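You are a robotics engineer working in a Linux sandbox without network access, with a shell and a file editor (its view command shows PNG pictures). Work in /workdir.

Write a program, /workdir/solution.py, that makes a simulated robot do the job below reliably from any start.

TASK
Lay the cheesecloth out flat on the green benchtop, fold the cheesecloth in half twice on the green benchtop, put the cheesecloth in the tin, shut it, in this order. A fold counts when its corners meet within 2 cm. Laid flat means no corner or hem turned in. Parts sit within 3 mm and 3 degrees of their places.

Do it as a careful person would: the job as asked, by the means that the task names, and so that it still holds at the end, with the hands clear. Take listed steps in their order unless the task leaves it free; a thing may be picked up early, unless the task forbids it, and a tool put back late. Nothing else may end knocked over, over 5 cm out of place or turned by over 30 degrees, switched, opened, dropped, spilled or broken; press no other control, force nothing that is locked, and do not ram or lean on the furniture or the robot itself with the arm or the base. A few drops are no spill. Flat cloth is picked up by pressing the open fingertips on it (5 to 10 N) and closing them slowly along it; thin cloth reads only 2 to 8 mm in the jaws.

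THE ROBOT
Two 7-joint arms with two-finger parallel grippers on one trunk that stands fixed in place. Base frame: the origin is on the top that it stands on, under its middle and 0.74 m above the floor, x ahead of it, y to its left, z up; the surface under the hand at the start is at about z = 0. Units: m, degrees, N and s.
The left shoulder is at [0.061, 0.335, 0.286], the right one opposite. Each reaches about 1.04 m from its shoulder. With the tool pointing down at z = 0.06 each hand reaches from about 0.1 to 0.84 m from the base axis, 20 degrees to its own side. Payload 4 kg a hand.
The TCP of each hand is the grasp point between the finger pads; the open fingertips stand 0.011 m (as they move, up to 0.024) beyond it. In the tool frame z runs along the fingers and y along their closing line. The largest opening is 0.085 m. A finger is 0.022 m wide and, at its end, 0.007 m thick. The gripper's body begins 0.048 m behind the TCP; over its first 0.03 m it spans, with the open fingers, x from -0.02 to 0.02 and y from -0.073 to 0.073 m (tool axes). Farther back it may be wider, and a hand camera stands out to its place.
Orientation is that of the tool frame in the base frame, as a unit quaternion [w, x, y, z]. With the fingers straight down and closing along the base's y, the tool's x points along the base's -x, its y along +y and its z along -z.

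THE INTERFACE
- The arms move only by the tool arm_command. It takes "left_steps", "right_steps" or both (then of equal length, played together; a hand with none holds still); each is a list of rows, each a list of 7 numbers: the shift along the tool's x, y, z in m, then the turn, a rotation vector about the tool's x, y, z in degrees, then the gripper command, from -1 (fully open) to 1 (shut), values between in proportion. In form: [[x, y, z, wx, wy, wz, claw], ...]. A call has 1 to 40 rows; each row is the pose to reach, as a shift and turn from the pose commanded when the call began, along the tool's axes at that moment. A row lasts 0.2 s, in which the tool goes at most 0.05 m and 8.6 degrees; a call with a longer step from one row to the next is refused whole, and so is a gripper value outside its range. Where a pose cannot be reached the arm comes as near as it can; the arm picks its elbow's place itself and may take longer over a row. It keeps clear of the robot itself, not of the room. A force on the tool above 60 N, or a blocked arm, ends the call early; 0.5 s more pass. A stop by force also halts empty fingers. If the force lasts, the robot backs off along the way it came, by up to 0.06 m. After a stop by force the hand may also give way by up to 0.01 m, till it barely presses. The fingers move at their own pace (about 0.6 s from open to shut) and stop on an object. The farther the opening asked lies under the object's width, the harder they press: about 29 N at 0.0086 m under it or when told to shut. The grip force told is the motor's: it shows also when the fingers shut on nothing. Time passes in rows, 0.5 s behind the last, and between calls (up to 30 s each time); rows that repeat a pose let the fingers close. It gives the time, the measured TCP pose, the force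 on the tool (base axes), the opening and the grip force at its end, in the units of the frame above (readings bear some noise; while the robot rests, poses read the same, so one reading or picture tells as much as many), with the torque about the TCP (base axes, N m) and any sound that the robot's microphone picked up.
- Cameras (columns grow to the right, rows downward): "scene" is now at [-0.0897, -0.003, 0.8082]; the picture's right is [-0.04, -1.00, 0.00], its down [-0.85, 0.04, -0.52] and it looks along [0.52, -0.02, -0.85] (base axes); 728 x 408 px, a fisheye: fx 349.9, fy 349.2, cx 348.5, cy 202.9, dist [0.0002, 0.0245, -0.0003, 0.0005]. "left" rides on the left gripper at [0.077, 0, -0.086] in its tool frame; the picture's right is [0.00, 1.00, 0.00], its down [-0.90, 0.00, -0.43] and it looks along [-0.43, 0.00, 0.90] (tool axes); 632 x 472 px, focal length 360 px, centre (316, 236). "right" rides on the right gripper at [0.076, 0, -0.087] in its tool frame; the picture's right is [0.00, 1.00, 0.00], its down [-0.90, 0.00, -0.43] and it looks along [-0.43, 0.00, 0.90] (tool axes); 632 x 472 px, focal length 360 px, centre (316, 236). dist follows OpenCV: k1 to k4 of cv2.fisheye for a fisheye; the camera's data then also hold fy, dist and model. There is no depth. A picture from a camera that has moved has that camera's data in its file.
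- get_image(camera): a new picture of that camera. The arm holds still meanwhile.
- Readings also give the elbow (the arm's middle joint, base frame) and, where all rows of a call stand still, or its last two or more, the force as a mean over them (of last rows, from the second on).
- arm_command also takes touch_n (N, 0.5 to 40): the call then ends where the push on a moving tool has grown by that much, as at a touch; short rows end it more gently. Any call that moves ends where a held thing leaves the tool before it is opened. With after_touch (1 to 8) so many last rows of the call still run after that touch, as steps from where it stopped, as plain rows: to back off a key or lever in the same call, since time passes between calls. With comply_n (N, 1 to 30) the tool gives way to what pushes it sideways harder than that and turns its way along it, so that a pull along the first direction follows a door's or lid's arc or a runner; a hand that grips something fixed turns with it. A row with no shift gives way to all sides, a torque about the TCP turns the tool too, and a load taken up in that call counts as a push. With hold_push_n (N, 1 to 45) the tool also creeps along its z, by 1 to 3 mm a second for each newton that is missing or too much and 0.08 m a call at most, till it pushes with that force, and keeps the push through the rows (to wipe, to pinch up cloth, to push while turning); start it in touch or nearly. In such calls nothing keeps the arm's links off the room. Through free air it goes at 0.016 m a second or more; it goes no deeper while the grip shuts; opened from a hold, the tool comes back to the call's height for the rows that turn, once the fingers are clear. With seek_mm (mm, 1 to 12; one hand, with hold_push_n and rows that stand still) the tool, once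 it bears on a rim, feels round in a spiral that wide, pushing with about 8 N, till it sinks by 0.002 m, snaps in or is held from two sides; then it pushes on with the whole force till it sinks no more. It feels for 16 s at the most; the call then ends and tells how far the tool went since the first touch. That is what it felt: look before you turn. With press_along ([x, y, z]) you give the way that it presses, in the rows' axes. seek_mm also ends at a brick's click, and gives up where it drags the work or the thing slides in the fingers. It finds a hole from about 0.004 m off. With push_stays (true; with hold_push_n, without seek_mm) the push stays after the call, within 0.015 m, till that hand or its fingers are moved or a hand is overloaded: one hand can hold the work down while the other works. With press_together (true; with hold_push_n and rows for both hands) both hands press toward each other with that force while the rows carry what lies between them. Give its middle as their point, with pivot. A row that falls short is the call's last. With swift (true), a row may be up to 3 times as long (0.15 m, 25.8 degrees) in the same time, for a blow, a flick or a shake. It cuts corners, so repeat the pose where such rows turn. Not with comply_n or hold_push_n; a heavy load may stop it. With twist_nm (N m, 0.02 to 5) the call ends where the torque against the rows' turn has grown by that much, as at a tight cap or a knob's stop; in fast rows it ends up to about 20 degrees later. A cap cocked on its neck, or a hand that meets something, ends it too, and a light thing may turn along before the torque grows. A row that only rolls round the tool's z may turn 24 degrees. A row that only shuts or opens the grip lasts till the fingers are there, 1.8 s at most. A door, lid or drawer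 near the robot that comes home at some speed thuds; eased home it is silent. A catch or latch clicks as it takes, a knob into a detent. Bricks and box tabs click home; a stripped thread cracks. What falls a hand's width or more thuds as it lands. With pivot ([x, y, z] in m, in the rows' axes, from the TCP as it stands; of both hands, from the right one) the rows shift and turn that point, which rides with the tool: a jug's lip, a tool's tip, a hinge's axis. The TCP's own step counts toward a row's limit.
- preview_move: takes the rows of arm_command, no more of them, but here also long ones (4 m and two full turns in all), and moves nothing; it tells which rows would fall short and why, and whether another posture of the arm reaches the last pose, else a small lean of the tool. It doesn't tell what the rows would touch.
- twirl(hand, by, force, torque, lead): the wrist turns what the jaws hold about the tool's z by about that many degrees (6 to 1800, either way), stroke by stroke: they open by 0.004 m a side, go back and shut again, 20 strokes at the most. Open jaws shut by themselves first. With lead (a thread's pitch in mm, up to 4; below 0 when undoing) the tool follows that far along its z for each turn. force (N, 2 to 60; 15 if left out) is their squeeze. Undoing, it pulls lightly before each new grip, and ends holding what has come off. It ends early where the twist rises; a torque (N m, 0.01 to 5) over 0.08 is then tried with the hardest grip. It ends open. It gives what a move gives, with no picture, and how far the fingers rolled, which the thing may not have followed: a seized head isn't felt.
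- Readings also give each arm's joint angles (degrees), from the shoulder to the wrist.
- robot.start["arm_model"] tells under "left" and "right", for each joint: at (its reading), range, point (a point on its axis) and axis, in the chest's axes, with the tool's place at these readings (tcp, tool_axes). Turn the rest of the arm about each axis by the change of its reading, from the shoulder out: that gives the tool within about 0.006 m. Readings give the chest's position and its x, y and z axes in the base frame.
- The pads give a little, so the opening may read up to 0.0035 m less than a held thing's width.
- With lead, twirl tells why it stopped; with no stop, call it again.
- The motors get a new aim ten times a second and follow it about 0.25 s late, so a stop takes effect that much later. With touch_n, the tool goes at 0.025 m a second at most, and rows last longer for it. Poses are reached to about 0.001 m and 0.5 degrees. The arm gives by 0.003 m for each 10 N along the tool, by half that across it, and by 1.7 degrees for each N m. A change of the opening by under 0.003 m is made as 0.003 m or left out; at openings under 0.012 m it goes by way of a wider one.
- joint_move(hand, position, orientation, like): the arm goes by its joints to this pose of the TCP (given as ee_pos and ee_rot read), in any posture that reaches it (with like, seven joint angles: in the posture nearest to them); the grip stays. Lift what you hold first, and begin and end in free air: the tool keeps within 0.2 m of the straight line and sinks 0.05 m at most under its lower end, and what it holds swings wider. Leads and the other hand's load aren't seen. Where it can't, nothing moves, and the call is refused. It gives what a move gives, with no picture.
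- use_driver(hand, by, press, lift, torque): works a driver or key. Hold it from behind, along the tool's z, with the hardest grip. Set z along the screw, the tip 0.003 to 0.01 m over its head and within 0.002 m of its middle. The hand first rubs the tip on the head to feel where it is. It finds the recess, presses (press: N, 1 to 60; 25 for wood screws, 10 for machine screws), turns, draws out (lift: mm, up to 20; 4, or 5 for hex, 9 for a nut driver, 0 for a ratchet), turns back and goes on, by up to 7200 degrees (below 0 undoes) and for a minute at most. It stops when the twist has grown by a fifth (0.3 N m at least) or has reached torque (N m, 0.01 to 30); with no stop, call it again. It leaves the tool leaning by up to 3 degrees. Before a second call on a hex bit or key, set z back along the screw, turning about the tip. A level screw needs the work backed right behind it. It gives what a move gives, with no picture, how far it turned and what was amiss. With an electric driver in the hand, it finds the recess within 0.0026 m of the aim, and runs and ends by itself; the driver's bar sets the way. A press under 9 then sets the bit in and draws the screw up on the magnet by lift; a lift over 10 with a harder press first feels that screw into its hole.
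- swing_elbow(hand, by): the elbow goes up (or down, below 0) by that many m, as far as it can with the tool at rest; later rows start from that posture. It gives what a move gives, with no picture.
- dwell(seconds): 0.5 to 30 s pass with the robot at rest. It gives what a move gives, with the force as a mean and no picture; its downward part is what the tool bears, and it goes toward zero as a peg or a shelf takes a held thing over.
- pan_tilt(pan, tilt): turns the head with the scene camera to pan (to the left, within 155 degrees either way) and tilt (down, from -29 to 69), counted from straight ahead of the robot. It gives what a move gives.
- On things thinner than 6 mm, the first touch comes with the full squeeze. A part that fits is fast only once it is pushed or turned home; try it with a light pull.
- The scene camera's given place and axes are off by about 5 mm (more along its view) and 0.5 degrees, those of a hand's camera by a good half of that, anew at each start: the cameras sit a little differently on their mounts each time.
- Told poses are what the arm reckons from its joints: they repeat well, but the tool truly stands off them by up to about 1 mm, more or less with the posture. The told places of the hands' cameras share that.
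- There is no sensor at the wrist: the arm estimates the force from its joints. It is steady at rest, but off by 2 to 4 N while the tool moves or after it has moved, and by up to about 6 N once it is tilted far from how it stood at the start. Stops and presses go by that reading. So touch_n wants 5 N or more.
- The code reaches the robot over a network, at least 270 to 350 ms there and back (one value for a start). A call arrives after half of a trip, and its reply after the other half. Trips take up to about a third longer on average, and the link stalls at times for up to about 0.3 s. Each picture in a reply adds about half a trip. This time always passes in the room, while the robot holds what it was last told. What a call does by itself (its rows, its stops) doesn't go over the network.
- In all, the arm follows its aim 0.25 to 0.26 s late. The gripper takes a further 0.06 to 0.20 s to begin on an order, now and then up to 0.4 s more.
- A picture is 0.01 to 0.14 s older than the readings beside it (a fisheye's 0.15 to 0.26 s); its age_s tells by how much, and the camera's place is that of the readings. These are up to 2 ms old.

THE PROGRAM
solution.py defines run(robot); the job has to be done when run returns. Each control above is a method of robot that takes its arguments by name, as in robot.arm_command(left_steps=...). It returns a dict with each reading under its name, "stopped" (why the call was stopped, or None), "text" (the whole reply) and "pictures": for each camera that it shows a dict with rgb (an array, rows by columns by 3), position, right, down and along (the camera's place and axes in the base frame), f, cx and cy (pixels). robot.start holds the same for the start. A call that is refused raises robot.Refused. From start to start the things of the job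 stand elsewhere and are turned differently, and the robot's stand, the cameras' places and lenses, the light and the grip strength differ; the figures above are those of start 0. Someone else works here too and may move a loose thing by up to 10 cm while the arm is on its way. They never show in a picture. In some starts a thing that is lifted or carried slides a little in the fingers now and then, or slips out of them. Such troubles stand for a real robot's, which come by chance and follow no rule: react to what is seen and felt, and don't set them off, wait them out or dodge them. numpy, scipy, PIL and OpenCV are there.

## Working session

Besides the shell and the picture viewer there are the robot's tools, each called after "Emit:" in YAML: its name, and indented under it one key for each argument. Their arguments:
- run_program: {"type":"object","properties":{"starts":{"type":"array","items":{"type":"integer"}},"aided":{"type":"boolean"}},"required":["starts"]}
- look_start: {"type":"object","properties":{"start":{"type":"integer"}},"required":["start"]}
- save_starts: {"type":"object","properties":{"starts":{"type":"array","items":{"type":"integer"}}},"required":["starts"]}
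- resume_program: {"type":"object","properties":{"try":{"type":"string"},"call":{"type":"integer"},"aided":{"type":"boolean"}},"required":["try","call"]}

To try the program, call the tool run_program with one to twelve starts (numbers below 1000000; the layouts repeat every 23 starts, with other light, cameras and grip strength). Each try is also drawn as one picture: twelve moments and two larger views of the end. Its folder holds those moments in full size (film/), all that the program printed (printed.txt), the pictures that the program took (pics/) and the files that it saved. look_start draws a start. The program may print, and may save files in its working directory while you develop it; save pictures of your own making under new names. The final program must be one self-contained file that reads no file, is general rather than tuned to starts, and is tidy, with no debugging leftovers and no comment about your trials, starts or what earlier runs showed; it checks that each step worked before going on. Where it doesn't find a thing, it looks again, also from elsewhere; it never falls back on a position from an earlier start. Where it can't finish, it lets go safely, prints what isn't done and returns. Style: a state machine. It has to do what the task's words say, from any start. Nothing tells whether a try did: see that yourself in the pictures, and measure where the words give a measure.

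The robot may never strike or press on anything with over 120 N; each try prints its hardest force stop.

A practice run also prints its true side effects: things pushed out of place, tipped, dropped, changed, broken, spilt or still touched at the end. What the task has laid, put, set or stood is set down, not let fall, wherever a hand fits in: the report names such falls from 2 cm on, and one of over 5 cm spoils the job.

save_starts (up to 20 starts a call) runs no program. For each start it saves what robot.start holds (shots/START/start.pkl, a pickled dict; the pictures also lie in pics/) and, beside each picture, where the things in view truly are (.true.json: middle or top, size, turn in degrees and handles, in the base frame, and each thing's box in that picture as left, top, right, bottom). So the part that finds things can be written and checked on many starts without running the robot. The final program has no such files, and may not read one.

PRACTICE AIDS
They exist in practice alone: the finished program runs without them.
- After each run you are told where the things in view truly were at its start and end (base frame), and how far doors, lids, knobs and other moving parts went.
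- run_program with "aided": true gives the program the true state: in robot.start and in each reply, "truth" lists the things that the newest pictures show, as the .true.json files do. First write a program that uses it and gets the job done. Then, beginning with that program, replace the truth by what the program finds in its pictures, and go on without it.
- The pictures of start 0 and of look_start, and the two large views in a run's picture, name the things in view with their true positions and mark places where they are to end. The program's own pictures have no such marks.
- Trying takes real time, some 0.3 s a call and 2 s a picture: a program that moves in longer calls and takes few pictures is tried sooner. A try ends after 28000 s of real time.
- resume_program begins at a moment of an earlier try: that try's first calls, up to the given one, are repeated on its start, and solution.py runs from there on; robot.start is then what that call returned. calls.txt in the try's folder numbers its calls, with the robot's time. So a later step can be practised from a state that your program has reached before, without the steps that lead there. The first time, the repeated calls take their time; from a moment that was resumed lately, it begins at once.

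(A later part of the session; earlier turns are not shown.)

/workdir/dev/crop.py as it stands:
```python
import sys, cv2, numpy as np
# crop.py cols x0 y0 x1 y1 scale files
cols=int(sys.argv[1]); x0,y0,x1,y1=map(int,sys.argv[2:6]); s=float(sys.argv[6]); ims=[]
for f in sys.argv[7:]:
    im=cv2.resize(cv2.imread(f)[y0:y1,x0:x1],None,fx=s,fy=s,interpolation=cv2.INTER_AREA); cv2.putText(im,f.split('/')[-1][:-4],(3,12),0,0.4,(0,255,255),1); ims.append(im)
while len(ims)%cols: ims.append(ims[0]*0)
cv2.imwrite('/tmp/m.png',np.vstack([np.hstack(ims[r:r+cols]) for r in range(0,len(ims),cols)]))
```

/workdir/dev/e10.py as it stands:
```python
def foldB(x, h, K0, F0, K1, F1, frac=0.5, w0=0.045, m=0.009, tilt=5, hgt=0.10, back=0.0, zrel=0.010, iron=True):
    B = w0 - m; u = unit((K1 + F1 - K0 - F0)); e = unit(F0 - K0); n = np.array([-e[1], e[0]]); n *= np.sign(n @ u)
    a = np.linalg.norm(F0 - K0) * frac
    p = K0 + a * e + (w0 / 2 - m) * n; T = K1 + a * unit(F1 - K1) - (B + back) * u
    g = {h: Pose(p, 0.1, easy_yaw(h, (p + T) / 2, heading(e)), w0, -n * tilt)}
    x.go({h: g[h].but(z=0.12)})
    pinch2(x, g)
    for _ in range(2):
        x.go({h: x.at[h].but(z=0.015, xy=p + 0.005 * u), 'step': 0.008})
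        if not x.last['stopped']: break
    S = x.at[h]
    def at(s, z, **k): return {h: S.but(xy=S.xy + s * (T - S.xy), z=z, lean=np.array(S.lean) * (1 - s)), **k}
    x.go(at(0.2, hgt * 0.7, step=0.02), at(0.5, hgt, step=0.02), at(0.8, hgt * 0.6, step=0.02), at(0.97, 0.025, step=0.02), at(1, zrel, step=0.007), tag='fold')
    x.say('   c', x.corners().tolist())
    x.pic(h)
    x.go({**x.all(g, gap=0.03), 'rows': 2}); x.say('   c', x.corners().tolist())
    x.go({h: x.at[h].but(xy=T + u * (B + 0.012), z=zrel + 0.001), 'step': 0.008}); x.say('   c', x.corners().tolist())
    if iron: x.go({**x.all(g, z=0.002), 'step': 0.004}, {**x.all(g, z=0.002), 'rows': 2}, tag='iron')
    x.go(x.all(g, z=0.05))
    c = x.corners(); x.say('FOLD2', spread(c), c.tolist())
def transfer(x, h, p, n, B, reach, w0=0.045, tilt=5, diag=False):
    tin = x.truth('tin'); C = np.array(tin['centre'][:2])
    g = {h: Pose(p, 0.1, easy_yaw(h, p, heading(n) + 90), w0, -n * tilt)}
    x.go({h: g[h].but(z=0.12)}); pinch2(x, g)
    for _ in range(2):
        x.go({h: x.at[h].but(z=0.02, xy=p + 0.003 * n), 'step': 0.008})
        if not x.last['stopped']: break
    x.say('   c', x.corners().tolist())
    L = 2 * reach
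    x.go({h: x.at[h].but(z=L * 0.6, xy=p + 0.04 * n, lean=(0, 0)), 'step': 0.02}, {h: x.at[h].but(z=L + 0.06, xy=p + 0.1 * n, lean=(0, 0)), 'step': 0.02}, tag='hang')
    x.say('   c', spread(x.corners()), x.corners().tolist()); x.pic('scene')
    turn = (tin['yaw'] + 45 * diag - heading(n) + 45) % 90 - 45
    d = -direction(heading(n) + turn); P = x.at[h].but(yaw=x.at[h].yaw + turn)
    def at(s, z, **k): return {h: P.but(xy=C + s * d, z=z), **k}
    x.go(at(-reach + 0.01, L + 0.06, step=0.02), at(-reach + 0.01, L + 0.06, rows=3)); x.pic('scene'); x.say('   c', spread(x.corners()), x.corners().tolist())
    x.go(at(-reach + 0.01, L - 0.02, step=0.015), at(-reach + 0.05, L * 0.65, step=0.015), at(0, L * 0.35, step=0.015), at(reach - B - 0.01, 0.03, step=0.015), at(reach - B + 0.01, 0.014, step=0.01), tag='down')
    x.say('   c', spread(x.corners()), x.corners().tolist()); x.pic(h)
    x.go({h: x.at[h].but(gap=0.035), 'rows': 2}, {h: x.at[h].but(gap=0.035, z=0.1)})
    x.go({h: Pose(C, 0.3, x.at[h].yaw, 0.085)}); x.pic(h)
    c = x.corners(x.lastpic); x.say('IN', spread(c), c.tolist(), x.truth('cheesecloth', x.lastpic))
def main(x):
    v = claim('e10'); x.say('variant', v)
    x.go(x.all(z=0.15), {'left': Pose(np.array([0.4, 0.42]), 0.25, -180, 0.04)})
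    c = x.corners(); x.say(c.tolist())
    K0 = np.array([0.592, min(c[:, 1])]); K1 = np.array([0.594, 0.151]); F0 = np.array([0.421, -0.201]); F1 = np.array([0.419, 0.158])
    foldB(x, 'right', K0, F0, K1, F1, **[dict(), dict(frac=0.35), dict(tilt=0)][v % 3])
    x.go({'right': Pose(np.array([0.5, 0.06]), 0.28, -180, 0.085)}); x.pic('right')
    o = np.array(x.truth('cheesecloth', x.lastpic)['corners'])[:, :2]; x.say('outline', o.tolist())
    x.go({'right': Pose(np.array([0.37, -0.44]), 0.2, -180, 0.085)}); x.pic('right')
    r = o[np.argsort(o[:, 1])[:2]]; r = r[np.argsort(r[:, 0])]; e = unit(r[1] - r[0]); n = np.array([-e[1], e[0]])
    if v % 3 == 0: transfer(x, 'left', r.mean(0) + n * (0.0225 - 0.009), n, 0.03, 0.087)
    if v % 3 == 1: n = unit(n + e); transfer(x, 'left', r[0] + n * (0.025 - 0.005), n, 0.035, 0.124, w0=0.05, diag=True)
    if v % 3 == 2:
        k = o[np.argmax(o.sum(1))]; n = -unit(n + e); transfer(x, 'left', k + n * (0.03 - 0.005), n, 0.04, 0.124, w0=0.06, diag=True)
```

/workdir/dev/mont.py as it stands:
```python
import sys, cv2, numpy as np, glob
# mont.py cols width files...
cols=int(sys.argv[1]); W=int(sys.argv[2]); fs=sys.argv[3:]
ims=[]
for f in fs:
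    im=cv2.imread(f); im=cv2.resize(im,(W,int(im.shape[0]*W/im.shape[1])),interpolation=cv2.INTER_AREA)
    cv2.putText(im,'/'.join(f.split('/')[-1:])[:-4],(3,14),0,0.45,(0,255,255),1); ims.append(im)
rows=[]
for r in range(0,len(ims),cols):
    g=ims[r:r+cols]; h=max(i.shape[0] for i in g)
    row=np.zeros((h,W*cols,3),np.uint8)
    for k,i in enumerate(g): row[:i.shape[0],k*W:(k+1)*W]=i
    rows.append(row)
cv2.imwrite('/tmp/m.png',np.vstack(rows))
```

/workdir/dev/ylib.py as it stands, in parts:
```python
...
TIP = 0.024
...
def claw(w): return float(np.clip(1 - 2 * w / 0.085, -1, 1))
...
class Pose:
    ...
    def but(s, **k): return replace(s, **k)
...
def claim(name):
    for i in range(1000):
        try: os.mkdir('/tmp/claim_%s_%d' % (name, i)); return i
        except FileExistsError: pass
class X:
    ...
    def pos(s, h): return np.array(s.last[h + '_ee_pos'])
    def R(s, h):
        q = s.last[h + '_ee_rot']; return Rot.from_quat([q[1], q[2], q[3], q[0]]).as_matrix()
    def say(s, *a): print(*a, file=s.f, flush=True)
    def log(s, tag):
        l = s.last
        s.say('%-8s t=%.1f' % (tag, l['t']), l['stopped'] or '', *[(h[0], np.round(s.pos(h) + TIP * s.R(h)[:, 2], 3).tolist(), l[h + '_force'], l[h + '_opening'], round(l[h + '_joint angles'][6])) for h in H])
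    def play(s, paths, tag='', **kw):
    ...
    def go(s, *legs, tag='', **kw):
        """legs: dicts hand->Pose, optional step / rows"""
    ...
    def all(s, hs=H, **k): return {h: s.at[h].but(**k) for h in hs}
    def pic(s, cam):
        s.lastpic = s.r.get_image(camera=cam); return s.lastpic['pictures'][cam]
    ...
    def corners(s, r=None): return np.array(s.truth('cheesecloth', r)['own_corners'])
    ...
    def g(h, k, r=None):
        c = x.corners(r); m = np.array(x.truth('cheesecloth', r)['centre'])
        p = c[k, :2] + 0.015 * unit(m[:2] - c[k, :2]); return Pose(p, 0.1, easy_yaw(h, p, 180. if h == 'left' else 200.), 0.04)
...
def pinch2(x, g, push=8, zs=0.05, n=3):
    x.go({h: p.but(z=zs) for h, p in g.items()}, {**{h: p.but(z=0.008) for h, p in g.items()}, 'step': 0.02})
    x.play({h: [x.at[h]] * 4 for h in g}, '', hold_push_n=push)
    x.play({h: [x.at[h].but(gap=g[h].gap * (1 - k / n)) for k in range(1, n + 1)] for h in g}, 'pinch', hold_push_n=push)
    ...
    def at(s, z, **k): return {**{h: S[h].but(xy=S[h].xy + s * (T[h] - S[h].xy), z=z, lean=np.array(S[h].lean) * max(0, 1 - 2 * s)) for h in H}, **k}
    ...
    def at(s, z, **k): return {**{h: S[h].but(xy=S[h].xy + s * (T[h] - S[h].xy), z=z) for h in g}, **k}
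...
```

Emit:
resume_program:
  try: "009_start157"
  call: 87
  aided: true

```text
start 157: the program ran to its end; ended at 273 s after 31 calls; force stops 0; side effects: none; picture: runs/017_start157/film.png
truly, at the start (base frame, m): cheesecloth middle [0.406, -0.018, 0.02], its own corners [[0.323, -0.079, 0.001], [0.369, 0.035, 0.001], [0.383, 0.098, 0.041], [0.464, -0.122, 0.002]], 27% lying open; green benchtop top [0.28, -0.05, 0.0], turned -90.0 degrees; cloth tin top [0.471, 0.386, 0.004], turned -83.0 degrees; tin middle [0.471, 0.386, 0.023], turned -83.0 degrees; blue tin lid middle [0.35, -0.439, 0.022], turned -59.0 degrees
truly, at the end (base frame, m): cheesecloth middle [0.468, 0.33, 0.022], its own corners [[0.563, 0.26, 0.001], [0.535, 0.481, 0.035], [0.545, 0.483, 0.017], [0.453, 0.246, 0.011]], 35% lying open; green benchtop top [0.28, -0.05, 0.0], turned -90.0 degrees; cloth tin top [0.471, 0.386, 0.004], turned -83.0 degrees; tin middle [0.471, 0.386, 0.023], turned -83.0 degrees; blue tin lid middle [0.35, -0.439, 0.022], turned -59.0 degrees
```

```bash
cd /workdir; for r in runs/01[5-7]*; do echo == $r; cut -c1-260 $r/log.txt; done
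```

```text
== runs/015_start157
variant 0
[[0.595, -0.192, 0.006], [0.584, 0.152, 0.015], [0.596, 0.151, 0.001], [0.589, -0.196, 0.001]]
pinch    t=218.8  ('l', [0.4, 0.42, 0.25], [0.0, 0.9, 0.1], 0.0393, 19) ('r', [0.508, -0.184, 0.003], [-0.1, -1.8, 7.9], 0.002, 30)
fold     t=225.4  ('l', [0.4, 0.42, 0.25], [0.0, 0.8, 0.1], 0.0393, 19) ('r', [0.509, 0.118, 0.011], [-0.3, -2.0, 1.5], 0.002, -18)
   c [[0.577, 0.145, 0.009], [0.583, 0.154, 0.013], [0.592, 0.153, 0.001], [0.587, -0.092, 0.001]]
   c [[0.579, 0.146, 0.007], [0.585, 0.154, 0.012], [0.593, 0.153, 0.001], [0.587, -0.092, 0.001]]
   c [[0.581, 0.145, 0.007], [0.586, 0.154, 0.01], [0.593, 0.153, 0.001], [0.587, -0.092, 0.001]]
iron     t=231.7  ('l', [0.4, 0.42, 0.25], [-0.1, 1.0, 0.2], 0.0393, 19) ('r', [0.509, 0.167, 0.003], [2.7, -0.2, 3.6], 0.0304, -26)
FOLD2 0.2462 [[0.581, 0.145, 0.007], [0.586, 0.154, 0.011], [0.593, 0.153, 0.001], [0.587, -0.092, 0.001]]
outline [[0.613, -0.079], [0.593, 0.153], [0.418, 0.158], [0.414, -0.02]]
pinch    t=252.6  ('l', [0.519, -0.039, 0.001], [0.3, -0.5, 7.1], 0.0007, -24) ('r', [0.371, -0.439, 0.2], [-0.6, -1.5, -0.5], 0.0851, 39)
   c [[0.579, 0.161, 0.008], [0.583, 0.169, 0.012], [0.591, 0.168, 0.001], [0.585, -0.078, 0.001]]
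hang     t=257.6  ('l', [0.545, 0.059, 0.234], [0.6, -0.6, -2.1], 0.0003, -11) ('r', [0.371, -0.439, 0.2], [-0.6, -1.5, -0.5], 0.0851, 39)
   c 0.1469 [[0.561, 0.124, 0.003], [0.567, 0.126, 0.002], [0.578, 0.103, 0.001], [0.561, 0.046, 0.125]]
   c 0.2064 [[0.458, 0.434, 0.008], [0.479, 0.318, 0.005], [0.511, 0.416, 0.007], [0.489, 0.502, 0.098]]
down     t=269.8  ('l', [0.479, 0.319, 0.014], [0.1, 1.5, 0.7], 0.0003, 4) ('r', [0.371, -0.439, 0.2], [-0.6, -1.5, -0.4], 0.0851, 39)
   c 0.1183 [[0.457, 0.432, 0.005], [0.48, 0.316, 0.005], [0.508, 0.415, 0.007], [0.54, 0.416, 0.011]]
IN 0.1163 [[0.457, 0.432, 0.005], [0.48, 0.318, 0.005], [0.508, 0.416, 0.007], [0.537, 0.419, 0.008]] {'name': 'cheesecloth', 'centre': [0.453, 0.411, 0.02], 'corners': [[0.525, 0.473, 0.007], [0.411, 0.494, 0.021], [0.37, 0.357, 0.007], [0.48, 0.318, 0.005]],
== runs/016_start157
variant 1
[[0.595, -0.192, 0.006], [0.584, 0.152, 0.015], [0.596, 0.151, 0.001], [0.589, -0.196, 0.001]]
pinch    t=214.5  ('l', [0.4, 0.42, 0.25], [-0.2, 0.9, 0.1], 0.0393, 19) ('r', [0.533, -0.183, 0.003], [1.5, -0.3, 8.0], 0.0017, 28)
fold     t=221.1  ('l', [0.4, 0.42, 0.25], [-0.2, 0.9, 0.4], 0.0393, 19) ('r', [0.535, 0.117, 0.009], [0.5, -1.0, 3.2], 0.0017, -20)
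   c [[0.57, 0.14, 0.03], [0.582, 0.157, 0.014], [0.592, 0.156, 0.001], [0.616, -0.111, 0.01]]
   c [[0.577, 0.15, 0.012], [0.583, 0.157, 0.014], [0.592, 0.156, 0.001], [0.616, -0.111, 0.01]]
   c [[0.579, 0.151, 0.007], [0.585, 0.157, 0.012], [0.592, 0.156, 0.001], [0.616, -0.111, 0.01]]
iron     t=227.4  ('l', [0.4, 0.42, 0.25], [0.0, 1.0, 0.1], 0.0393, 19) ('r', [0.534, 0.166, 0.004], [-0.5, -0.1, 3.3], 0.03, -28)
FOLD2 0.2699 [[0.579, 0.151, 0.007], [0.584, 0.157, 0.012], [0.592, 0.156, 0.001], [0.616, -0.111, 0.01]]
outline [[0.616, -0.111], [0.592, 0.156], [0.416, 0.158], [0.415, -0.021]]
pinch    t=246.6  ('l', [0.436, -0.015, 0.002], [1.6, -0.4, 8.8], 0.0036, 15) ('r', [0.37, -0.44, 0.202], [-0.1, -0.8, 2.4], 0.0851, 38)
   c [[0.558, 0.146, 0.008], [0.563, 0.152, 0.012], [0.571, 0.151, 0.001], [0.601, -0.112, 0.011]]
hang     t=252.4  ('l', [0.528, 0.022, 0.308], [0.2, -0.4, -1.2], 0.0033, 33) ('r', [0.37, -0.44, 0.202], [0.0, -0.8, 2.4], 0.0851, 38)
   c 0.1353 [[0.509, 0.105, 0.133], [0.521, 0.102, 0.116], [0.518, 0.089, 0.104], [0.599, 0.004, 0.131]]
   c 0.1369 [[0.478, 0.528, 0.131], [0.493, 0.534, 0.114], [0.499, 0.521, 0.102], [0.612, 0.5, 0.132]]
down     t=266.3  ('l', [0.41, 0.309, 0.014], [1.9, 0.5, 0.2], 0.0033, 37) ('r', [0.37, -0.44, 0.202], [-0.1, -0.7, 2.4], 0.0851, 38)
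   c 0.2364 [[0.429, 0.5, 0.037], [0.432, 0.501, 0.036], [0.441, 0.502, 0.021], [0.594, 0.331, 0.028]]
IN 0.2414 [[0.429, 0.5, 0.037], [0.431, 0.501, 0.035], [0.44, 0.502, 0.021], [0.597, 0.327, 0.026]] {'name': 'cheesecloth', 'centre': [0.446, 0.379, 0.012], 'corners': [[0.596, 0.313, 0.021], [0.44, 0.502, 0.021], [0.345, 0.449, 0.013], [0.455, 0.275, 0.019]],
== runs/017_start157
variant 2
[[0.595, -0.192, 0.006], [0.584, 0.152, 0.015], [0.596, 0.151, 0.001], [0.589, -0.196, 0.001]]
pinch    t=210.3  ('l', [0.4, 0.42, 0.25], [-0.2, 0.8, 0.1], 0.0393, 19) ('r', [0.507, -0.186, 0.003], [0.7, -2.1, 7.4], 0.0, 23)
fold     t=218.1  ('l', [0.4, 0.42, 0.25], [-0.1, 0.9, 0.3], 0.0393, 19) ('r', [0.508, 0.119, 0.009], [3.3, 0.7, 3.3], 0.0, -20)
   c [[0.586, -0.197, 0.013], [0.583, 0.152, 0.015], [0.595, 0.151, 0.001], [0.583, -0.199, 0.001]]
   c [[0.586, -0.197, 0.013], [0.583, 0.152, 0.015], [0.595, 0.151, 0.001], [0.583, -0.199, 0.001]]
   c [[0.586, -0.197, 0.013], [0.583, 0.152, 0.015], [0.595, 0.151, 0.001], [0.583, -0.199, 0.001]]
iron     t=224.5  ('l', [0.4, 0.42, 0.25], [0.0, 1.0, 0.2], 0.0393, 19) ('r', [0.509, 0.167, 0.003], [1.9, -0.1, 4.0], 0.03, -27)
FOLD2 0.3513 [[0.586, -0.197, 0.013], [0.583, 0.152, 0.015], [0.595, 0.151, 0.001], [0.583, -0.199, 0.001]]
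outline [[0.586, -0.197], [0.595, 0.151], [0.418, 0.156], [0.422, -0.201]]
pinch    t=249.0  ('l', [0.578, 0.13, 0.001], [-0.4, 1.6, 7.4], 0.0026, 32) ('r', [0.368, -0.44, 0.202], [2.5, -1.1, 0.5], 0.0851, 37)
   c [[0.591, -0.188, 0.013], [0.569, 0.142, 0.045], [0.573, 0.136, 0.014], [0.588, -0.19, 0.001]]
hang     t=254.8  ('l', [0.508, 0.059, 0.308], [1.0, 1.4, -2.1], 0.0026, 14) ('r', [0.368, -0.44, 0.202], [2.6, -1.1, 0.6], 0.0851, 37)
   c 0.3406 [[0.569, 0.128, 0.034], [0.501, 0.066, 0.338], [0.506, 0.063, 0.308], [0.538, 0.127, 0.005]]
   c 0.3412 [[0.545, 0.261, 0.044], [0.393, 0.303, 0.338], [0.399, 0.3, 0.308], [0.436, 0.248, 0.004]]
down     t=266.8  ('l', [0.531, 0.46, 0.015], [1.0, -1.6, -0.1], 0.0026, 64) ('r', [0.368, -0.44, 0.202], [2.6, -1.0, 0.6], 0.0851, 37)
   c 0.2335 [[0.563, 0.26, 0.001], [0.523, 0.466, 0.045], [0.529, 0.463, 0.015], [0.452, 0.246, 0.012]]
IN 0.2543 [[0.563, 0.26, 0.001], [0.535, 0.481, 0.035], [0.545, 0.483, 0.017], [0.453, 0.246, 0.011]] {'name': 'cheesecloth', 'centre': [0.468, 0.33, 0.022], 'corners': [[0.557, 0.248, 0.001], [0.545, 0.483, 0.017], [0.377, 0.457, 0.005], [0.424, 0.175, 0.001]
```

```bash
cd /workdir; ls runs/015_start157/pics/*.png; python dev/mont.py 3 632 $(ls runs/015_start157/pics/*.png | tail -7 | grep -v scene) $(ls runs/016_start157/pics/*.png | tail -2)
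```

```text
runs/015_start157/pics/114_right.png
runs/015_start157/pics/123_right.png
runs/015_start157/pics/130_right.png
runs/015_start157/pics/132_right.png
runs/015_start157/pics/140_scene.png
runs/015_start157/pics/142_scene.png
runs/015_start157/pics/144_left.png
runs/015_start157/pics/147_left.png
```

View /tmp/m.png

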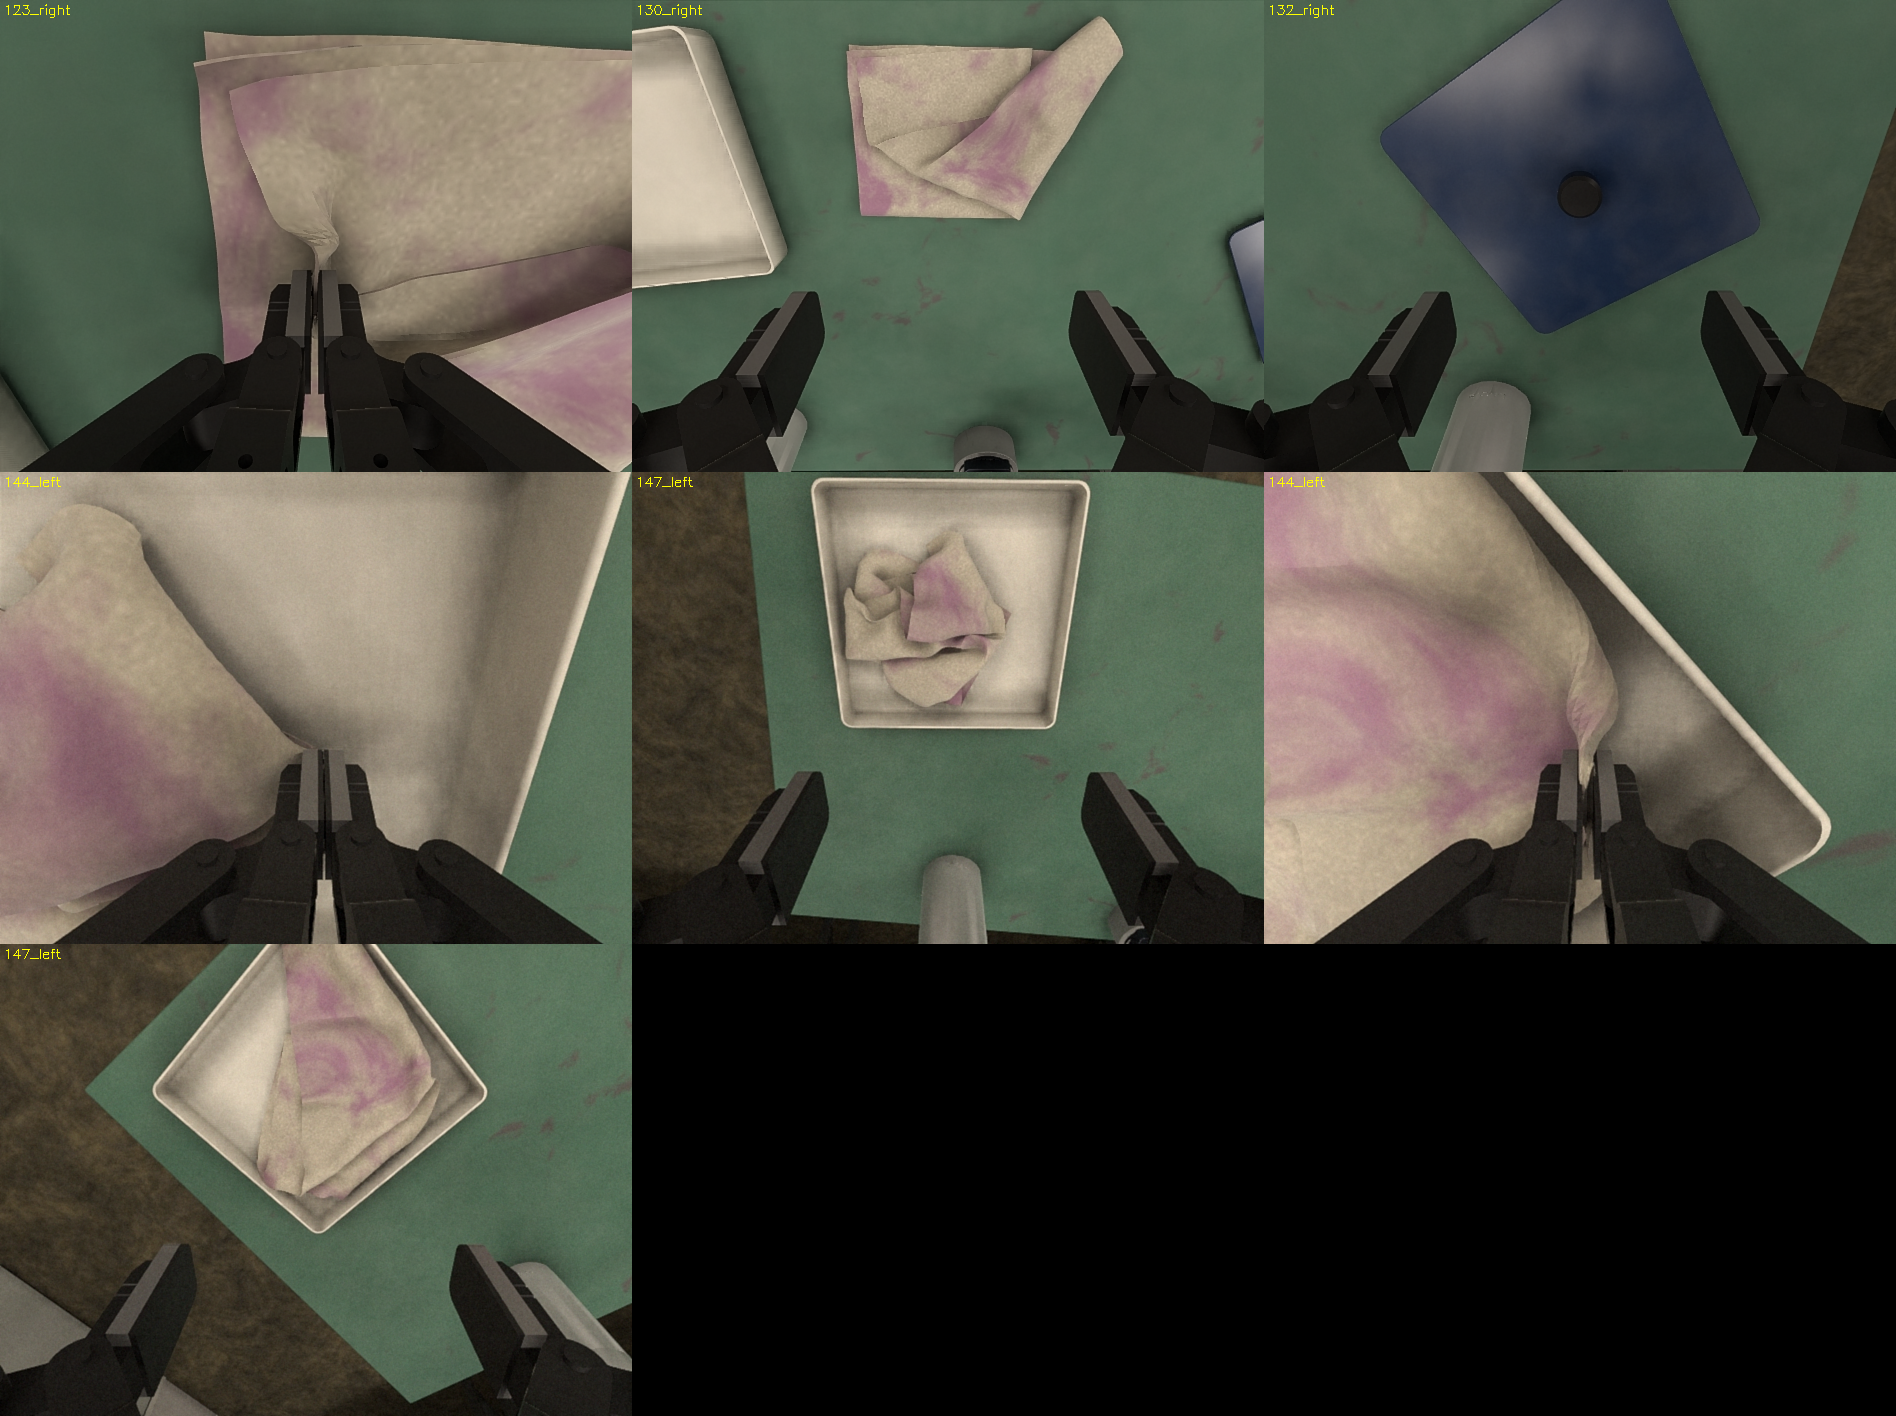

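```bash
cd /workdir/dev; cat >> ylib.py <<'EOF'
def plough(x, g, inward, s=1.0, push=8, zs=0.04, n=4):
    x.go({h: p.but(z=zs) for h, p in g.items()}, {**{h: p.but(z=0.008) for h, p in g.items()}, 'step': 0.02})
    x.play({h: [x.at[h]] * 4 for h in g}, 'press', hold_push_n=push)
    a = {}
    for h in g:
        d = x.R(h).T @ np.array([*inward[h], 0.]) * s * g[h].gap / 2
        a[h + '_steps'] = [[*map(float, d * min(1, k / n)), 0., 0., 0., claw(g[h].gap * max(0, 1 - k / n))] for k in range(1, n + 2)]
    x.last = x.r.arm_command(**a, hold_push_n=push)
    for h in g:
        p = x.pos(h) + TIP * x.R(h)[:, 2]; x.at[h] = x.at[h].but(xy=p[:2], z=p[2], gap=0.)
    x.log('plough')
EOF
cat > e11.py <<'EOF'
def main(x):
    v = claim('e11')
    VAR = [[(0.045, 0.006, 3, 1, 8), (0.06, 0.006, 3, 0, 8), (0.06, 0.006, 0, 1, 8)], [(0.06, 0.006, 3, 1, 8), (0.045, 0.006, 6, 1, 8), (0.08, 0.006, 2, 0, 8)], [(0.045, 0.006, 3, 1, 15), (0.06, 0.006, 5, 1.3, 8), (0.045, 0.006, 0, 1, 15)]][v]
    x.go(x.all(z=0.08))
    for w0, m, tilt, s, push in VAR:
        c = x.corners(); g = {}; E = {}
        for h, (top_, bot), sg in (('left', (1, 2), 1), ('right', (0, 3), -1)):
            out = np.array([0, sg * 1.]); K = np.array([min(c[top_, 0], c[bot, 0]), sg * max(sg * c[top_, 1], sg * c[bot, 1])]); E[h] = -out
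            g[h] = Pose(K + [-0.03, 0] - out * (w0 / 2 - m), 0.1, -180, w0, out * tilt)
        plough(x, g, E, s, push)
        op = [x.last[h + '_opening'] for h in H]; S = dict(x.at); x.pic('left')
        for _ in range(2):
            x.go({**{h: S[h].but(z=0.02) for h in H}, 'step': 0.012}, {**{h: S[h].but(z=0.08, xy=S[h].xy + 0.02 * E[h]) for h in H}, 'step': 0.02})
            if not x.last['stopped']: break
        d = x.corners()
        x.say('T', w0, m, tilt, s, push, 'op', op, [x.last[h + '_opening'] for h in H], 'L', d[[1, 2], 2], 'R', d[[0, 3], 2], 'off', (c[1] - c[2]).round(3), (c[0] - c[3]).round(3))
        x.pic('left')
        x.go({**{h: S[h].but(z=0.008) for h in H}, 'step': 0.015}, {**{h: g[h].but(z=0.008) for h in H}, 'rows': 4}, {**{h: g[h].but(z=0.008, xy=g[h].xy - 0.01 * E[h]) for h in H}, 'rows': 2}, {h: g[h].but(z=0.04, xy=g[h].xy - 0.01 * E[h]) for h in H})
EOF
cat ylib.py e11.py > ../solution.py; rm -rf /tmp/claim_*
```

```text
(no output)
```

Emit:
resume_program:
  try: "009_start157"
  call: 87
  aided: true

```text
start 157: the program ran to its end; ended at 246 s after 22 calls; force stops 0; side effects: none; picture: runs/018_start157/film.png
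truly, at the start (base frame, m): cheesecloth middle [0.406, -0.018, 0.02], its own corners [[0.323, -0.079, 0.001], [0.369, 0.035, 0.001], [0.383, 0.098, 0.041], [0.464, -0.122, 0.002]], 27% lying open; green benchtop top [0.28, -0.05, 0.0], turned -90.0 degrees; cloth tin top [0.471, 0.386, 0.004], turned -83.0 degrees; tin middle [0.471, 0.386, 0.023], turned -83.0 degrees; blue tin lid middle [0.35, -0.439, 0.022], turned -59.0 degrees
truly, at the end (base frame, m): cheesecloth middle [0.532, -0.012, 0.005], its own corners [[0.61, -0.172, 0.007], [0.595, 0.148, 0.001], [0.608, 0.124, 0.001], [0.613, -0.165, 0.002]], 44% lying open; green benchtop top [0.28, -0.05, 0.0], turned -90.0 degrees; cloth tin top [0.471, 0.386, 0.004], turned -83.0 degrees; tin middle [0.471, 0.386, 0.023], turned -83.0 degrees; blue tin lid middle [0.35, -0.439, 0.022], turned -59.0 degrees
```

Emit:
resume_program:
  try: "009_start157"
  call: 87
  aided: true

```text
start 157: the program ran to its end; ended at 246 s after 22 calls; force stops 0; side effects: none; picture: runs/019_start157/film.png
truly, at the start (base frame, m): cheesecloth middle [0.406, -0.018, 0.02], its own corners [[0.323, -0.079, 0.001], [0.369, 0.035, 0.001], [0.383, 0.098, 0.041], [0.464, -0.122, 0.002]], 27% lying open; green benchtop top [0.28, -0.05, 0.0], turned -90.0 degrees; cloth tin top [0.471, 0.386, 0.004], turned -83.0 degrees; tin middle [0.471, 0.386, 0.023], turned -83.0 degrees; blue tin lid middle [0.35, -0.439, 0.022], turned -59.0 degrees
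truly, at the end (base frame, m): cheesecloth middle [0.532, -0.048, 0.006], its own corners [[0.613, -0.183, 0.001], [0.575, 0.116, 0.012], [0.602, 0.116, 0.005], [0.594, -0.163, 0.006]], 43% lying open; green benchtop top [0.28, -0.05, 0.0], turned -90.0 degrees; cloth tin top [0.471, 0.386, 0.004], turned -83.0 degrees; tin middle [0.471, 0.386, 0.023], turned -83.0 degrees; blue tin lid middle [0.35, -0.439, 0.022], turned -59.0 degrees
```

Emit:
resume_program:
  try: "009_start157"
  call: 87
  aided: true

```text
start 157: the program ran to its end; ended at 240 s after 22 calls; force stops 0; side effects: none; picture: runs/020_start157/film.png
truly, at the start (base frame, m): cheesecloth middle [0.406, -0.018, 0.02], its own corners [[0.323, -0.079, 0.001], [0.369, 0.035, 0.001], [0.383, 0.098, 0.041], [0.464, -0.122, 0.002]], 27% lying open; green benchtop top [0.28, -0.05, 0.0], turned -90.0 degrees; cloth tin top [0.471, 0.386, 0.004], turned -83.0 degrees; tin middle [0.471, 0.386, 0.023], turned -83.0 degrees; blue tin lid middle [0.35, -0.439, 0.022], turned -59.0 degrees
truly, at the end (base frame, m): cheesecloth middle [0.537, -0.015, 0.006], its own corners [[0.615, -0.178, 0.007], [0.604, 0.143, 0.001], [0.613, 0.127, 0.001], [0.611, -0.178, 0.001]], 42% lying open; green benchtop top [0.28, -0.05, 0.0], turned -90.0 degrees; cloth tin top [0.471, 0.386, 0.004], turned -83.0 degrees; tin middle [0.471, 0.386, 0.023], turned -83.0 degrees; blue tin lid middle [0.35, -0.439, 0.022], turned -59.0 degrees
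```

```bash
cd /workdir; for r in runs/01[89]* runs/020*; do echo == $r; cut -c1-220 $r/log.txt; done; python dev/crop.py 6 150 100 480 340 0.95 $(for r in runs/01[89]* runs/020*; do ls $r/pics/*left.png | tail -6; done)
```

```text
== runs/018_start157
press    t=206.6  ('l', [0.554, 0.135, 0.001], [-0.8, 0.0, 2.6], 0.0452, -4) ('r', [0.559, -0.179, 0.002], [-0.4, -0.5, 0.9], 0.0452, 22)
plough   t=208.5  ('l', [0.555, 0.112, 0.001], [-0.2, 3.3, 5.1], 0.0063, -6) ('r', [0.561, -0.157, 0.002], [0.8, -4.4, 7.4], 0.0043, 19)
T 0.045 0.006 3 1 8 op [0.0063, 0.0043] [0.0063, 0.0043] L [0.078 0.071] R [0.096 0.077] off [-0.012  0.001  0.014] [0.006 0.004 0.005]
press    t=218.2  ('l', [0.562, 0.123, -0.004], [0.8, -0.4, 3.4], 0.0604, -7) ('r', [0.559, -0.171, 0.001], [1.2, -0.1, 1.2], 0.0604, 20)
plough   t=226.9  ('l', [0.564, 0.118, 0.001], [1.8, -4.2, 8.0], 0.0076, -6) ('r', [0.561, -0.167, 0.002], [0.5, 3.2, 8.0], 0.0079, 20)
T 0.06 0.006 3 0 8 op [0.0076, 0.0079] [0.0073, 0.0076] L [0.085 0.082] R [0.074 0.001] off [-0.003  0.003  0.006] [ 0.007 -0.009  0.01 ]
press    t=236.7  ('l', [0.568, 0.136, -0.004], [1.7, 0.8, 3.2], 0.0601, -9) ('r', [0.574, -0.163, -0.001], [0.7, -1.0, 2.4], 0.0601, 15)
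plough   t=239.2  ('l', [0.57, 0.106, 0.003], [0.0, 4.0, 10.9], 0.0076, -12) ('r', [0.577, -0.131, 0.004], [-0.8, 0.7, 9.8], 0.0073, 10)
  SHORT left  [0.567 0.085 0.073] Pose(xy=array([0.57029214, 0.0860562 ]), z=0.08, yaw=-180.0, gap=0.0, lean=array([0., 0.])) 
T 0.06 0.006 0 1 8 op [0.0076, 0.0073] [0.0036, 0.005] L [0.076 0.072] R [0.085 0.083] off [-0.006  0.005  0.006] [-0.004 -0.004  0.003]
== runs/019_start157
press    t=206.6  ('l', [0.554, 0.127, 0.001], [-0.5, 0.3, 2.0], 0.0607, -5) ('r', [0.559, -0.171, 0.001], [-0.6, -1.3, 1.5], 0.0601, 21)
plough   t=209.2  ('l', [0.555, 0.096, 0.003], [-0.5, 2.7, 6.3], 0.002, -8) ('r', [0.56, -0.14, 0.002], [0.7, -1.7, 9.4], 0.0043, 17)
T 0.06 0.006 3 1 8 op [0.002, 0.0043] [0.002, 0.0043] L [0.076 0.001] R [0.086 0.082] off [-0.012  0.001  0.014] [0.006 0.004 0.005]
press    t=219.1  ('l', [0.549, 0.128, -0.0], [0.9, 1.7, 3.0], 0.0452, -2) ('r', [0.553, -0.174, 0.001], [-0.6, -0.4, 4.0], 0.0452, 24)
plough   t=221.0  ('l', [0.551, 0.105, 0.002], [1.8, 4.0, 8.4], 0.002, -5) ('r', [0.554, -0.151, 0.003], [2.0, -2.1, 8.7], 0.0033, 21)
T 0.045 0.006 6 1 8 op [0.002, 0.0033] [0.002, 0.0033] L [0.093 0.001] R [0.081 0.066] off [-0.015 -0.012  0.016] [ 0.011 -0.016  0.   ]
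press    t=230.9  ('l', [0.554, 0.102, -0.001], [1.3, 1.5, 1.6], 0.0805, -10) ('r', [0.563, -0.169, 0.001], [0.0, -0.5, 1.6], 0.0809, 17)
plough   t=239.0  ('l', [0.555, 0.093, 0.002], [0.3, -6.0, 7.9], 0.0036, -10) ('r', [0.564, -0.163, 0.002], [1.2, 6.2, 8.0], 0.0073, 17)
  SHORT left  [0.554 0.08  0.073] Pose(xy=array([0.55513624, 0.07290007]), z=0.08, yaw=-180.0, gap=0.0, lean=array([0., 2.])) 
T 0.08 0.006 2 0 8 op [0.0036, 0.0073] [0.0033, 0.004] L [0.1   0.085] R [0.072 0.079] off [-0.018 -0.006  0.019] [ 0.011 -0.029  0.   ]
== runs/020_start157
press    t=206.6  ('l', [0.554, 0.134, -0.001], [-2.5, 1.0, 11.4], 0.0455, -4) ('r', [0.559, -0.179, -0.001], [-4.3, -2.2, 12.9], 0.0455, 22)
plough   t=209.4  ('l', [0.557, 0.112, 0.001], [-0.9, 3.9, 13.3], 0.0033, -6) ('r', [0.562, -0.157, 0.002], [0.6, -1.5, 15.3], 0.0076, 19)
  SHORT left  [0.553 0.091 0.072] Pose(xy=array([0.55653828, 0.09171323]), z=0.08, yaw=-180.0, gap=0.0, lean=array([0., 3.])) 
  SHORT right  [ 0.559 -0.135  0.072] Pose(xy=array([ 0.56204683, -0.13711374]), z=0.08, yaw=-180.0, gap=0.0, lean=array([ 0., -3.])) 
T 0.045 0.006 3 1 15 op [0.0033, 0.0076] [0.0033, 0.0043] L [0.083 0.081] R [0.081 0.072] off [-0.012  0.001  0.014] [0.006 0.004 0.005]
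press    t=219.4  ('l', [0.555, 0.128, -0.003], [1.5, 0.6, 1.8], 0.0604, -3) ('r', [0.56, -0.168, 0.001], [1.2, -1.9, 0.3], 0.0607, 22)
plough   t=221.9  ('l', [0.556, 0.088, 0.001], [1.3, 0.2, 5.8], 0.004, -8) ('r', [0.561, -0.127, 0.002], [1.4, -1.3, 4.3], 0.004, 17)
T 0.06 0.006 5 1.3 8 op [0.004, 0.004] [0.0036, 0.004] L [0.091 0.078] R [0.087 0.078] off [-0.02   0.004  0.003] [0.005 0.004 0.003]
press    t=231.7  ('l', [0.568, 0.129, -0.002], [-1.4, -0.5, 12.8], 0.0459, -9) ('r', [0.577, -0.157, -0.001], [-0.4, -0.3, 12.5], 0.0455, 14)
plough   t=233.6  ('l', [0.572, 0.11, 0.002], [-0.2, 5.4, 18.2], 0.0036, -11) ('r', [0.58, -0.139, 0.002], [-0.3, -3.4, 17.7], 0.005, 11)
  SHORT left  [0.568 0.089 0.069] Pose(xy=array([0.57163985, 0.09015577]), z=0.08, yaw=-180.0, gap=0.0, lean=array([0., 0.])) 
  SHORT right  [ 0.577 -0.117  0.07 ] Pose(xy=array([ 0.579892, -0.118904]), z=0.08, yaw=-180.0, gap=0.0, lean=array([ 0., -0.])) 
T 0.045 0.006 0 1 15 op [0.0036, 0.005] [0.0033, 0.005] L [0.069 0.072] R [0.075 0.069] off [-0.013  0.019  0.   ] [ 0.002 -0.002  0.003]
```

View /tmp/m.png

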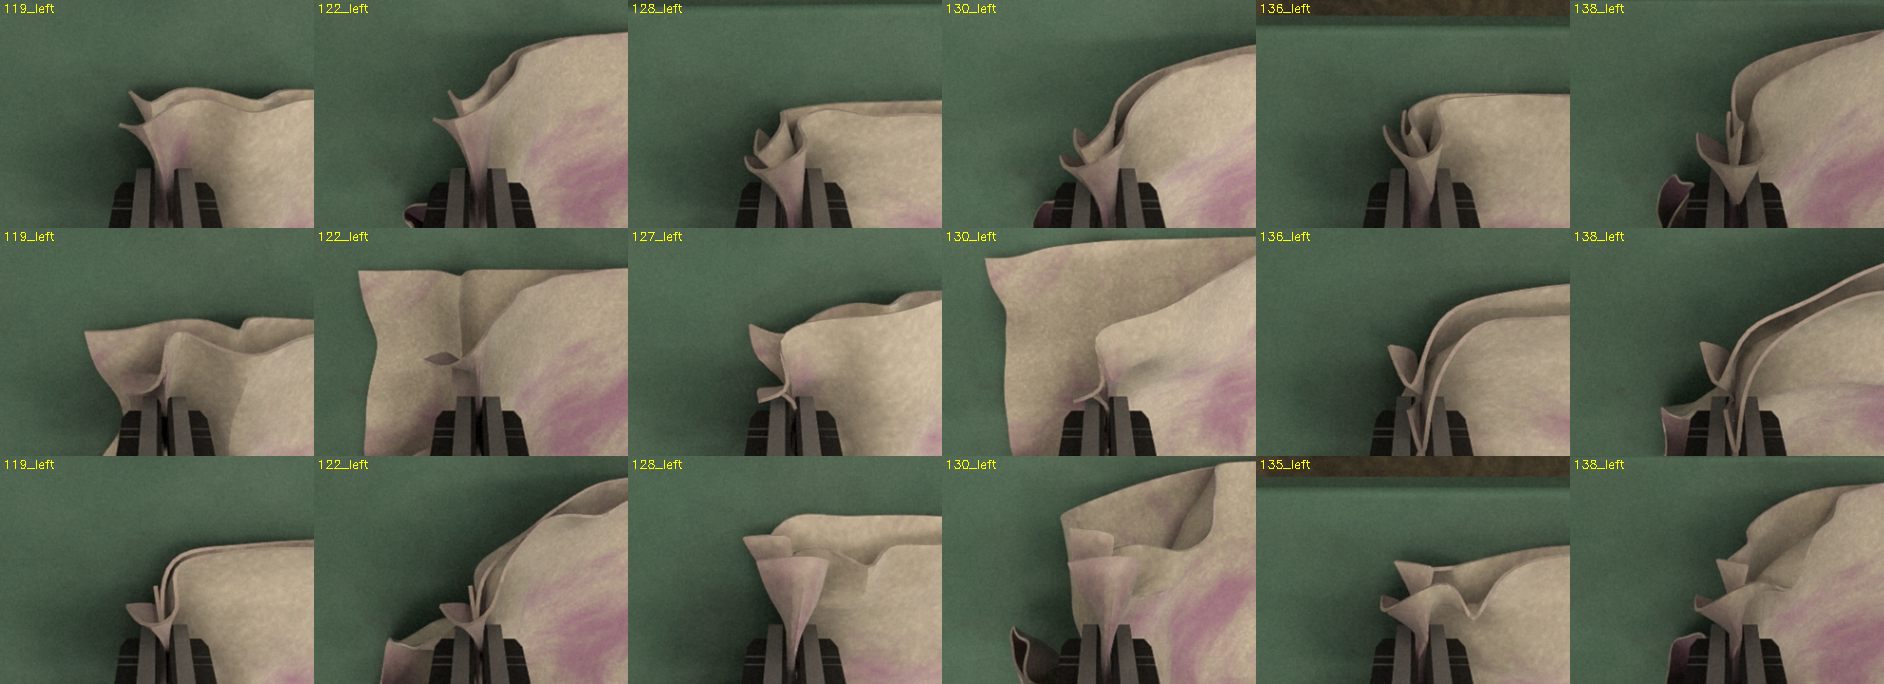

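```bash
cd /workdir/dev; python - <<'EOF'
s=open('e10.py').read()
s=s.replace("    pinch2(x, g)\n    for _ in range(2):\n        x.go({h: x.at[h].but(z=0.015, xy=p + 0.005 * u), 'step': 0.008})","    plough(x, g, {h: n}, 1, 14); p = x.at[h].xy\n    for _ in range(2):\n        x.go({h: x.at[h].but(z=0.015, xy=p + 0.005 * u), 'step': 0.008})")
s=s.replace("pinch2(x, g)\n    for _ in range(2):\n        x.go({h: x.at[h].but(z=0.02","plough(x, g, {h: n}, 1, 14); p = x.at[h].xy\n    for _ in range(2):\n        x.go({h: x.at[h].but(z=0.02")
s=s.replace("m=0.009, tilt=5","m=0.006, tilt=3").replace("dict(tilt=0)","dict(w0=0.04, frac=0.42)").replace("(0.0225 - 0.009)","(0.0225 - 0.006)").replace("w0=0.045, tilt=5, diag","w0=0.045, tilt=4, diag")
s=s.replace("    x.go({'right': Pose(np.array([0.37, -0.44]), 0.2, -180, 0.085)}); x.pic('right')\n","    x.go({'right': Pose(np.array([0.37, -0.3]), 0.2, -180, 0.085)})\n")
open('e12.py','w').write(s)
EOF
cat ylib.py e12.py > ../solution.py; rm -rf /tmp/claim_*
```

```text
(no output)
```

Emit:
resume_program:
  try: "009_start157"
  call: 87
  aided: true

```text
start 157: the program ran to its end; ended at 264 s after 29 calls; force stops 0; side effects: none; picture: runs/021_start157/film.png
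truly, at the start (base frame, m): cheesecloth middle [0.406, -0.018, 0.02], its own corners [[0.323, -0.079, 0.001], [0.369, 0.035, 0.001], [0.383, 0.098, 0.041], [0.464, -0.122, 0.002]], 27% lying open; green benchtop top [0.28, -0.05, 0.0], turned -90.0 degrees; cloth tin top [0.471, 0.386, 0.004], turned -83.0 degrees; tin middle [0.471, 0.386, 0.023], turned -83.0 degrees; blue tin lid middle [0.35, -0.439, 0.022], turned -59.0 degrees
truly, at the end (base frame, m): cheesecloth middle [0.46, 0.382, 0.021], its own corners [[0.538, 0.436, 0.007], [0.496, 0.452, 0.01], [0.523, 0.422, 0.005], [0.509, 0.452, 0.039]], 20% lying open; green benchtop top [0.28, -0.05, 0.0], turned -90.0 degrees; cloth tin top [0.471, 0.386, 0.004], turned -83.0 degrees; tin middle [0.471, 0.386, 0.023], turned -83.0 degrees; blue tin lid middle [0.35, -0.439, 0.022], turned -59.0 degrees
```

Emit:
resume_program:
  try: "009_start157"
  call: 87
  aided: true

```text
start 157: the program ran to its end; ended at 266 s after 29 calls; force stops 0; side effects: none; picture: runs/022_start157/film.png
truly, at the start (base frame, m): cheesecloth middle [0.406, -0.018, 0.02], its own corners [[0.323, -0.079, 0.001], [0.369, 0.035, 0.001], [0.383, 0.098, 0.041], [0.464, -0.122, 0.002]], 27% lying open; green benchtop top [0.28, -0.05, 0.0], turned -90.0 degrees; cloth tin top [0.471, 0.386, 0.004], turned -83.0 degrees; tin middle [0.471, 0.386, 0.023], turned -83.0 degrees; blue tin lid middle [0.35, -0.439, 0.022], turned -59.0 degrees
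truly, at the end (base frame, m): cheesecloth middle [0.458, 0.375, 0.017], its own corners [[0.518, 0.461, 0.009], [0.513, 0.461, 0.007], [0.521, 0.449, 0.005], [0.537, 0.448, 0.01]], 23% lying open; green benchtop top [0.28, -0.05, 0.0], turned -90.0 degrees; cloth tin top [0.471, 0.386, 0.004], turned -83.0 degrees; tin middle [0.471, 0.386, 0.023], turned -83.0 degrees; blue tin lid middle [0.35, -0.439, 0.022], turned -59.0 degrees
```

Emit:
resume_program:
  try: "009_start157"
  call: 87
  aided: true

```text
start 157: the program ran to its end; ended at 263 s after 29 calls; force stops 0; side effects: none; picture: runs/023_start157/film.png
truly, at the start (base frame, m): cheesecloth middle [0.406, -0.018, 0.02], its own corners [[0.323, -0.079, 0.001], [0.369, 0.035, 0.001], [0.383, 0.098, 0.041], [0.464, -0.122, 0.002]], 27% lying open; green benchtop top [0.28, -0.05, 0.0], turned -90.0 degrees; cloth tin top [0.471, 0.386, 0.004], turned -83.0 degrees; tin middle [0.471, 0.386, 0.023], turned -83.0 degrees; blue tin lid middle [0.35, -0.439, 0.022], turned -59.0 degrees
truly, at the end (base frame, m): cheesecloth middle [0.483, 0.408, 0.008], its own corners [[0.553, 0.5, 0.009], [0.536, 0.495, 0.014], [0.549, 0.498, 0.005], [0.55, 0.49, 0.035]], 26% lying open; green benchtop top [0.28, -0.05, 0.0], turned -90.0 degrees; cloth tin top [0.471, 0.386, 0.004], turned -83.0 degrees; tin middle [0.471, 0.386, 0.023], turned -83.0 degrees; blue tin lid middle [0.35, -0.439, 0.022], turned -59.0 degrees
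```

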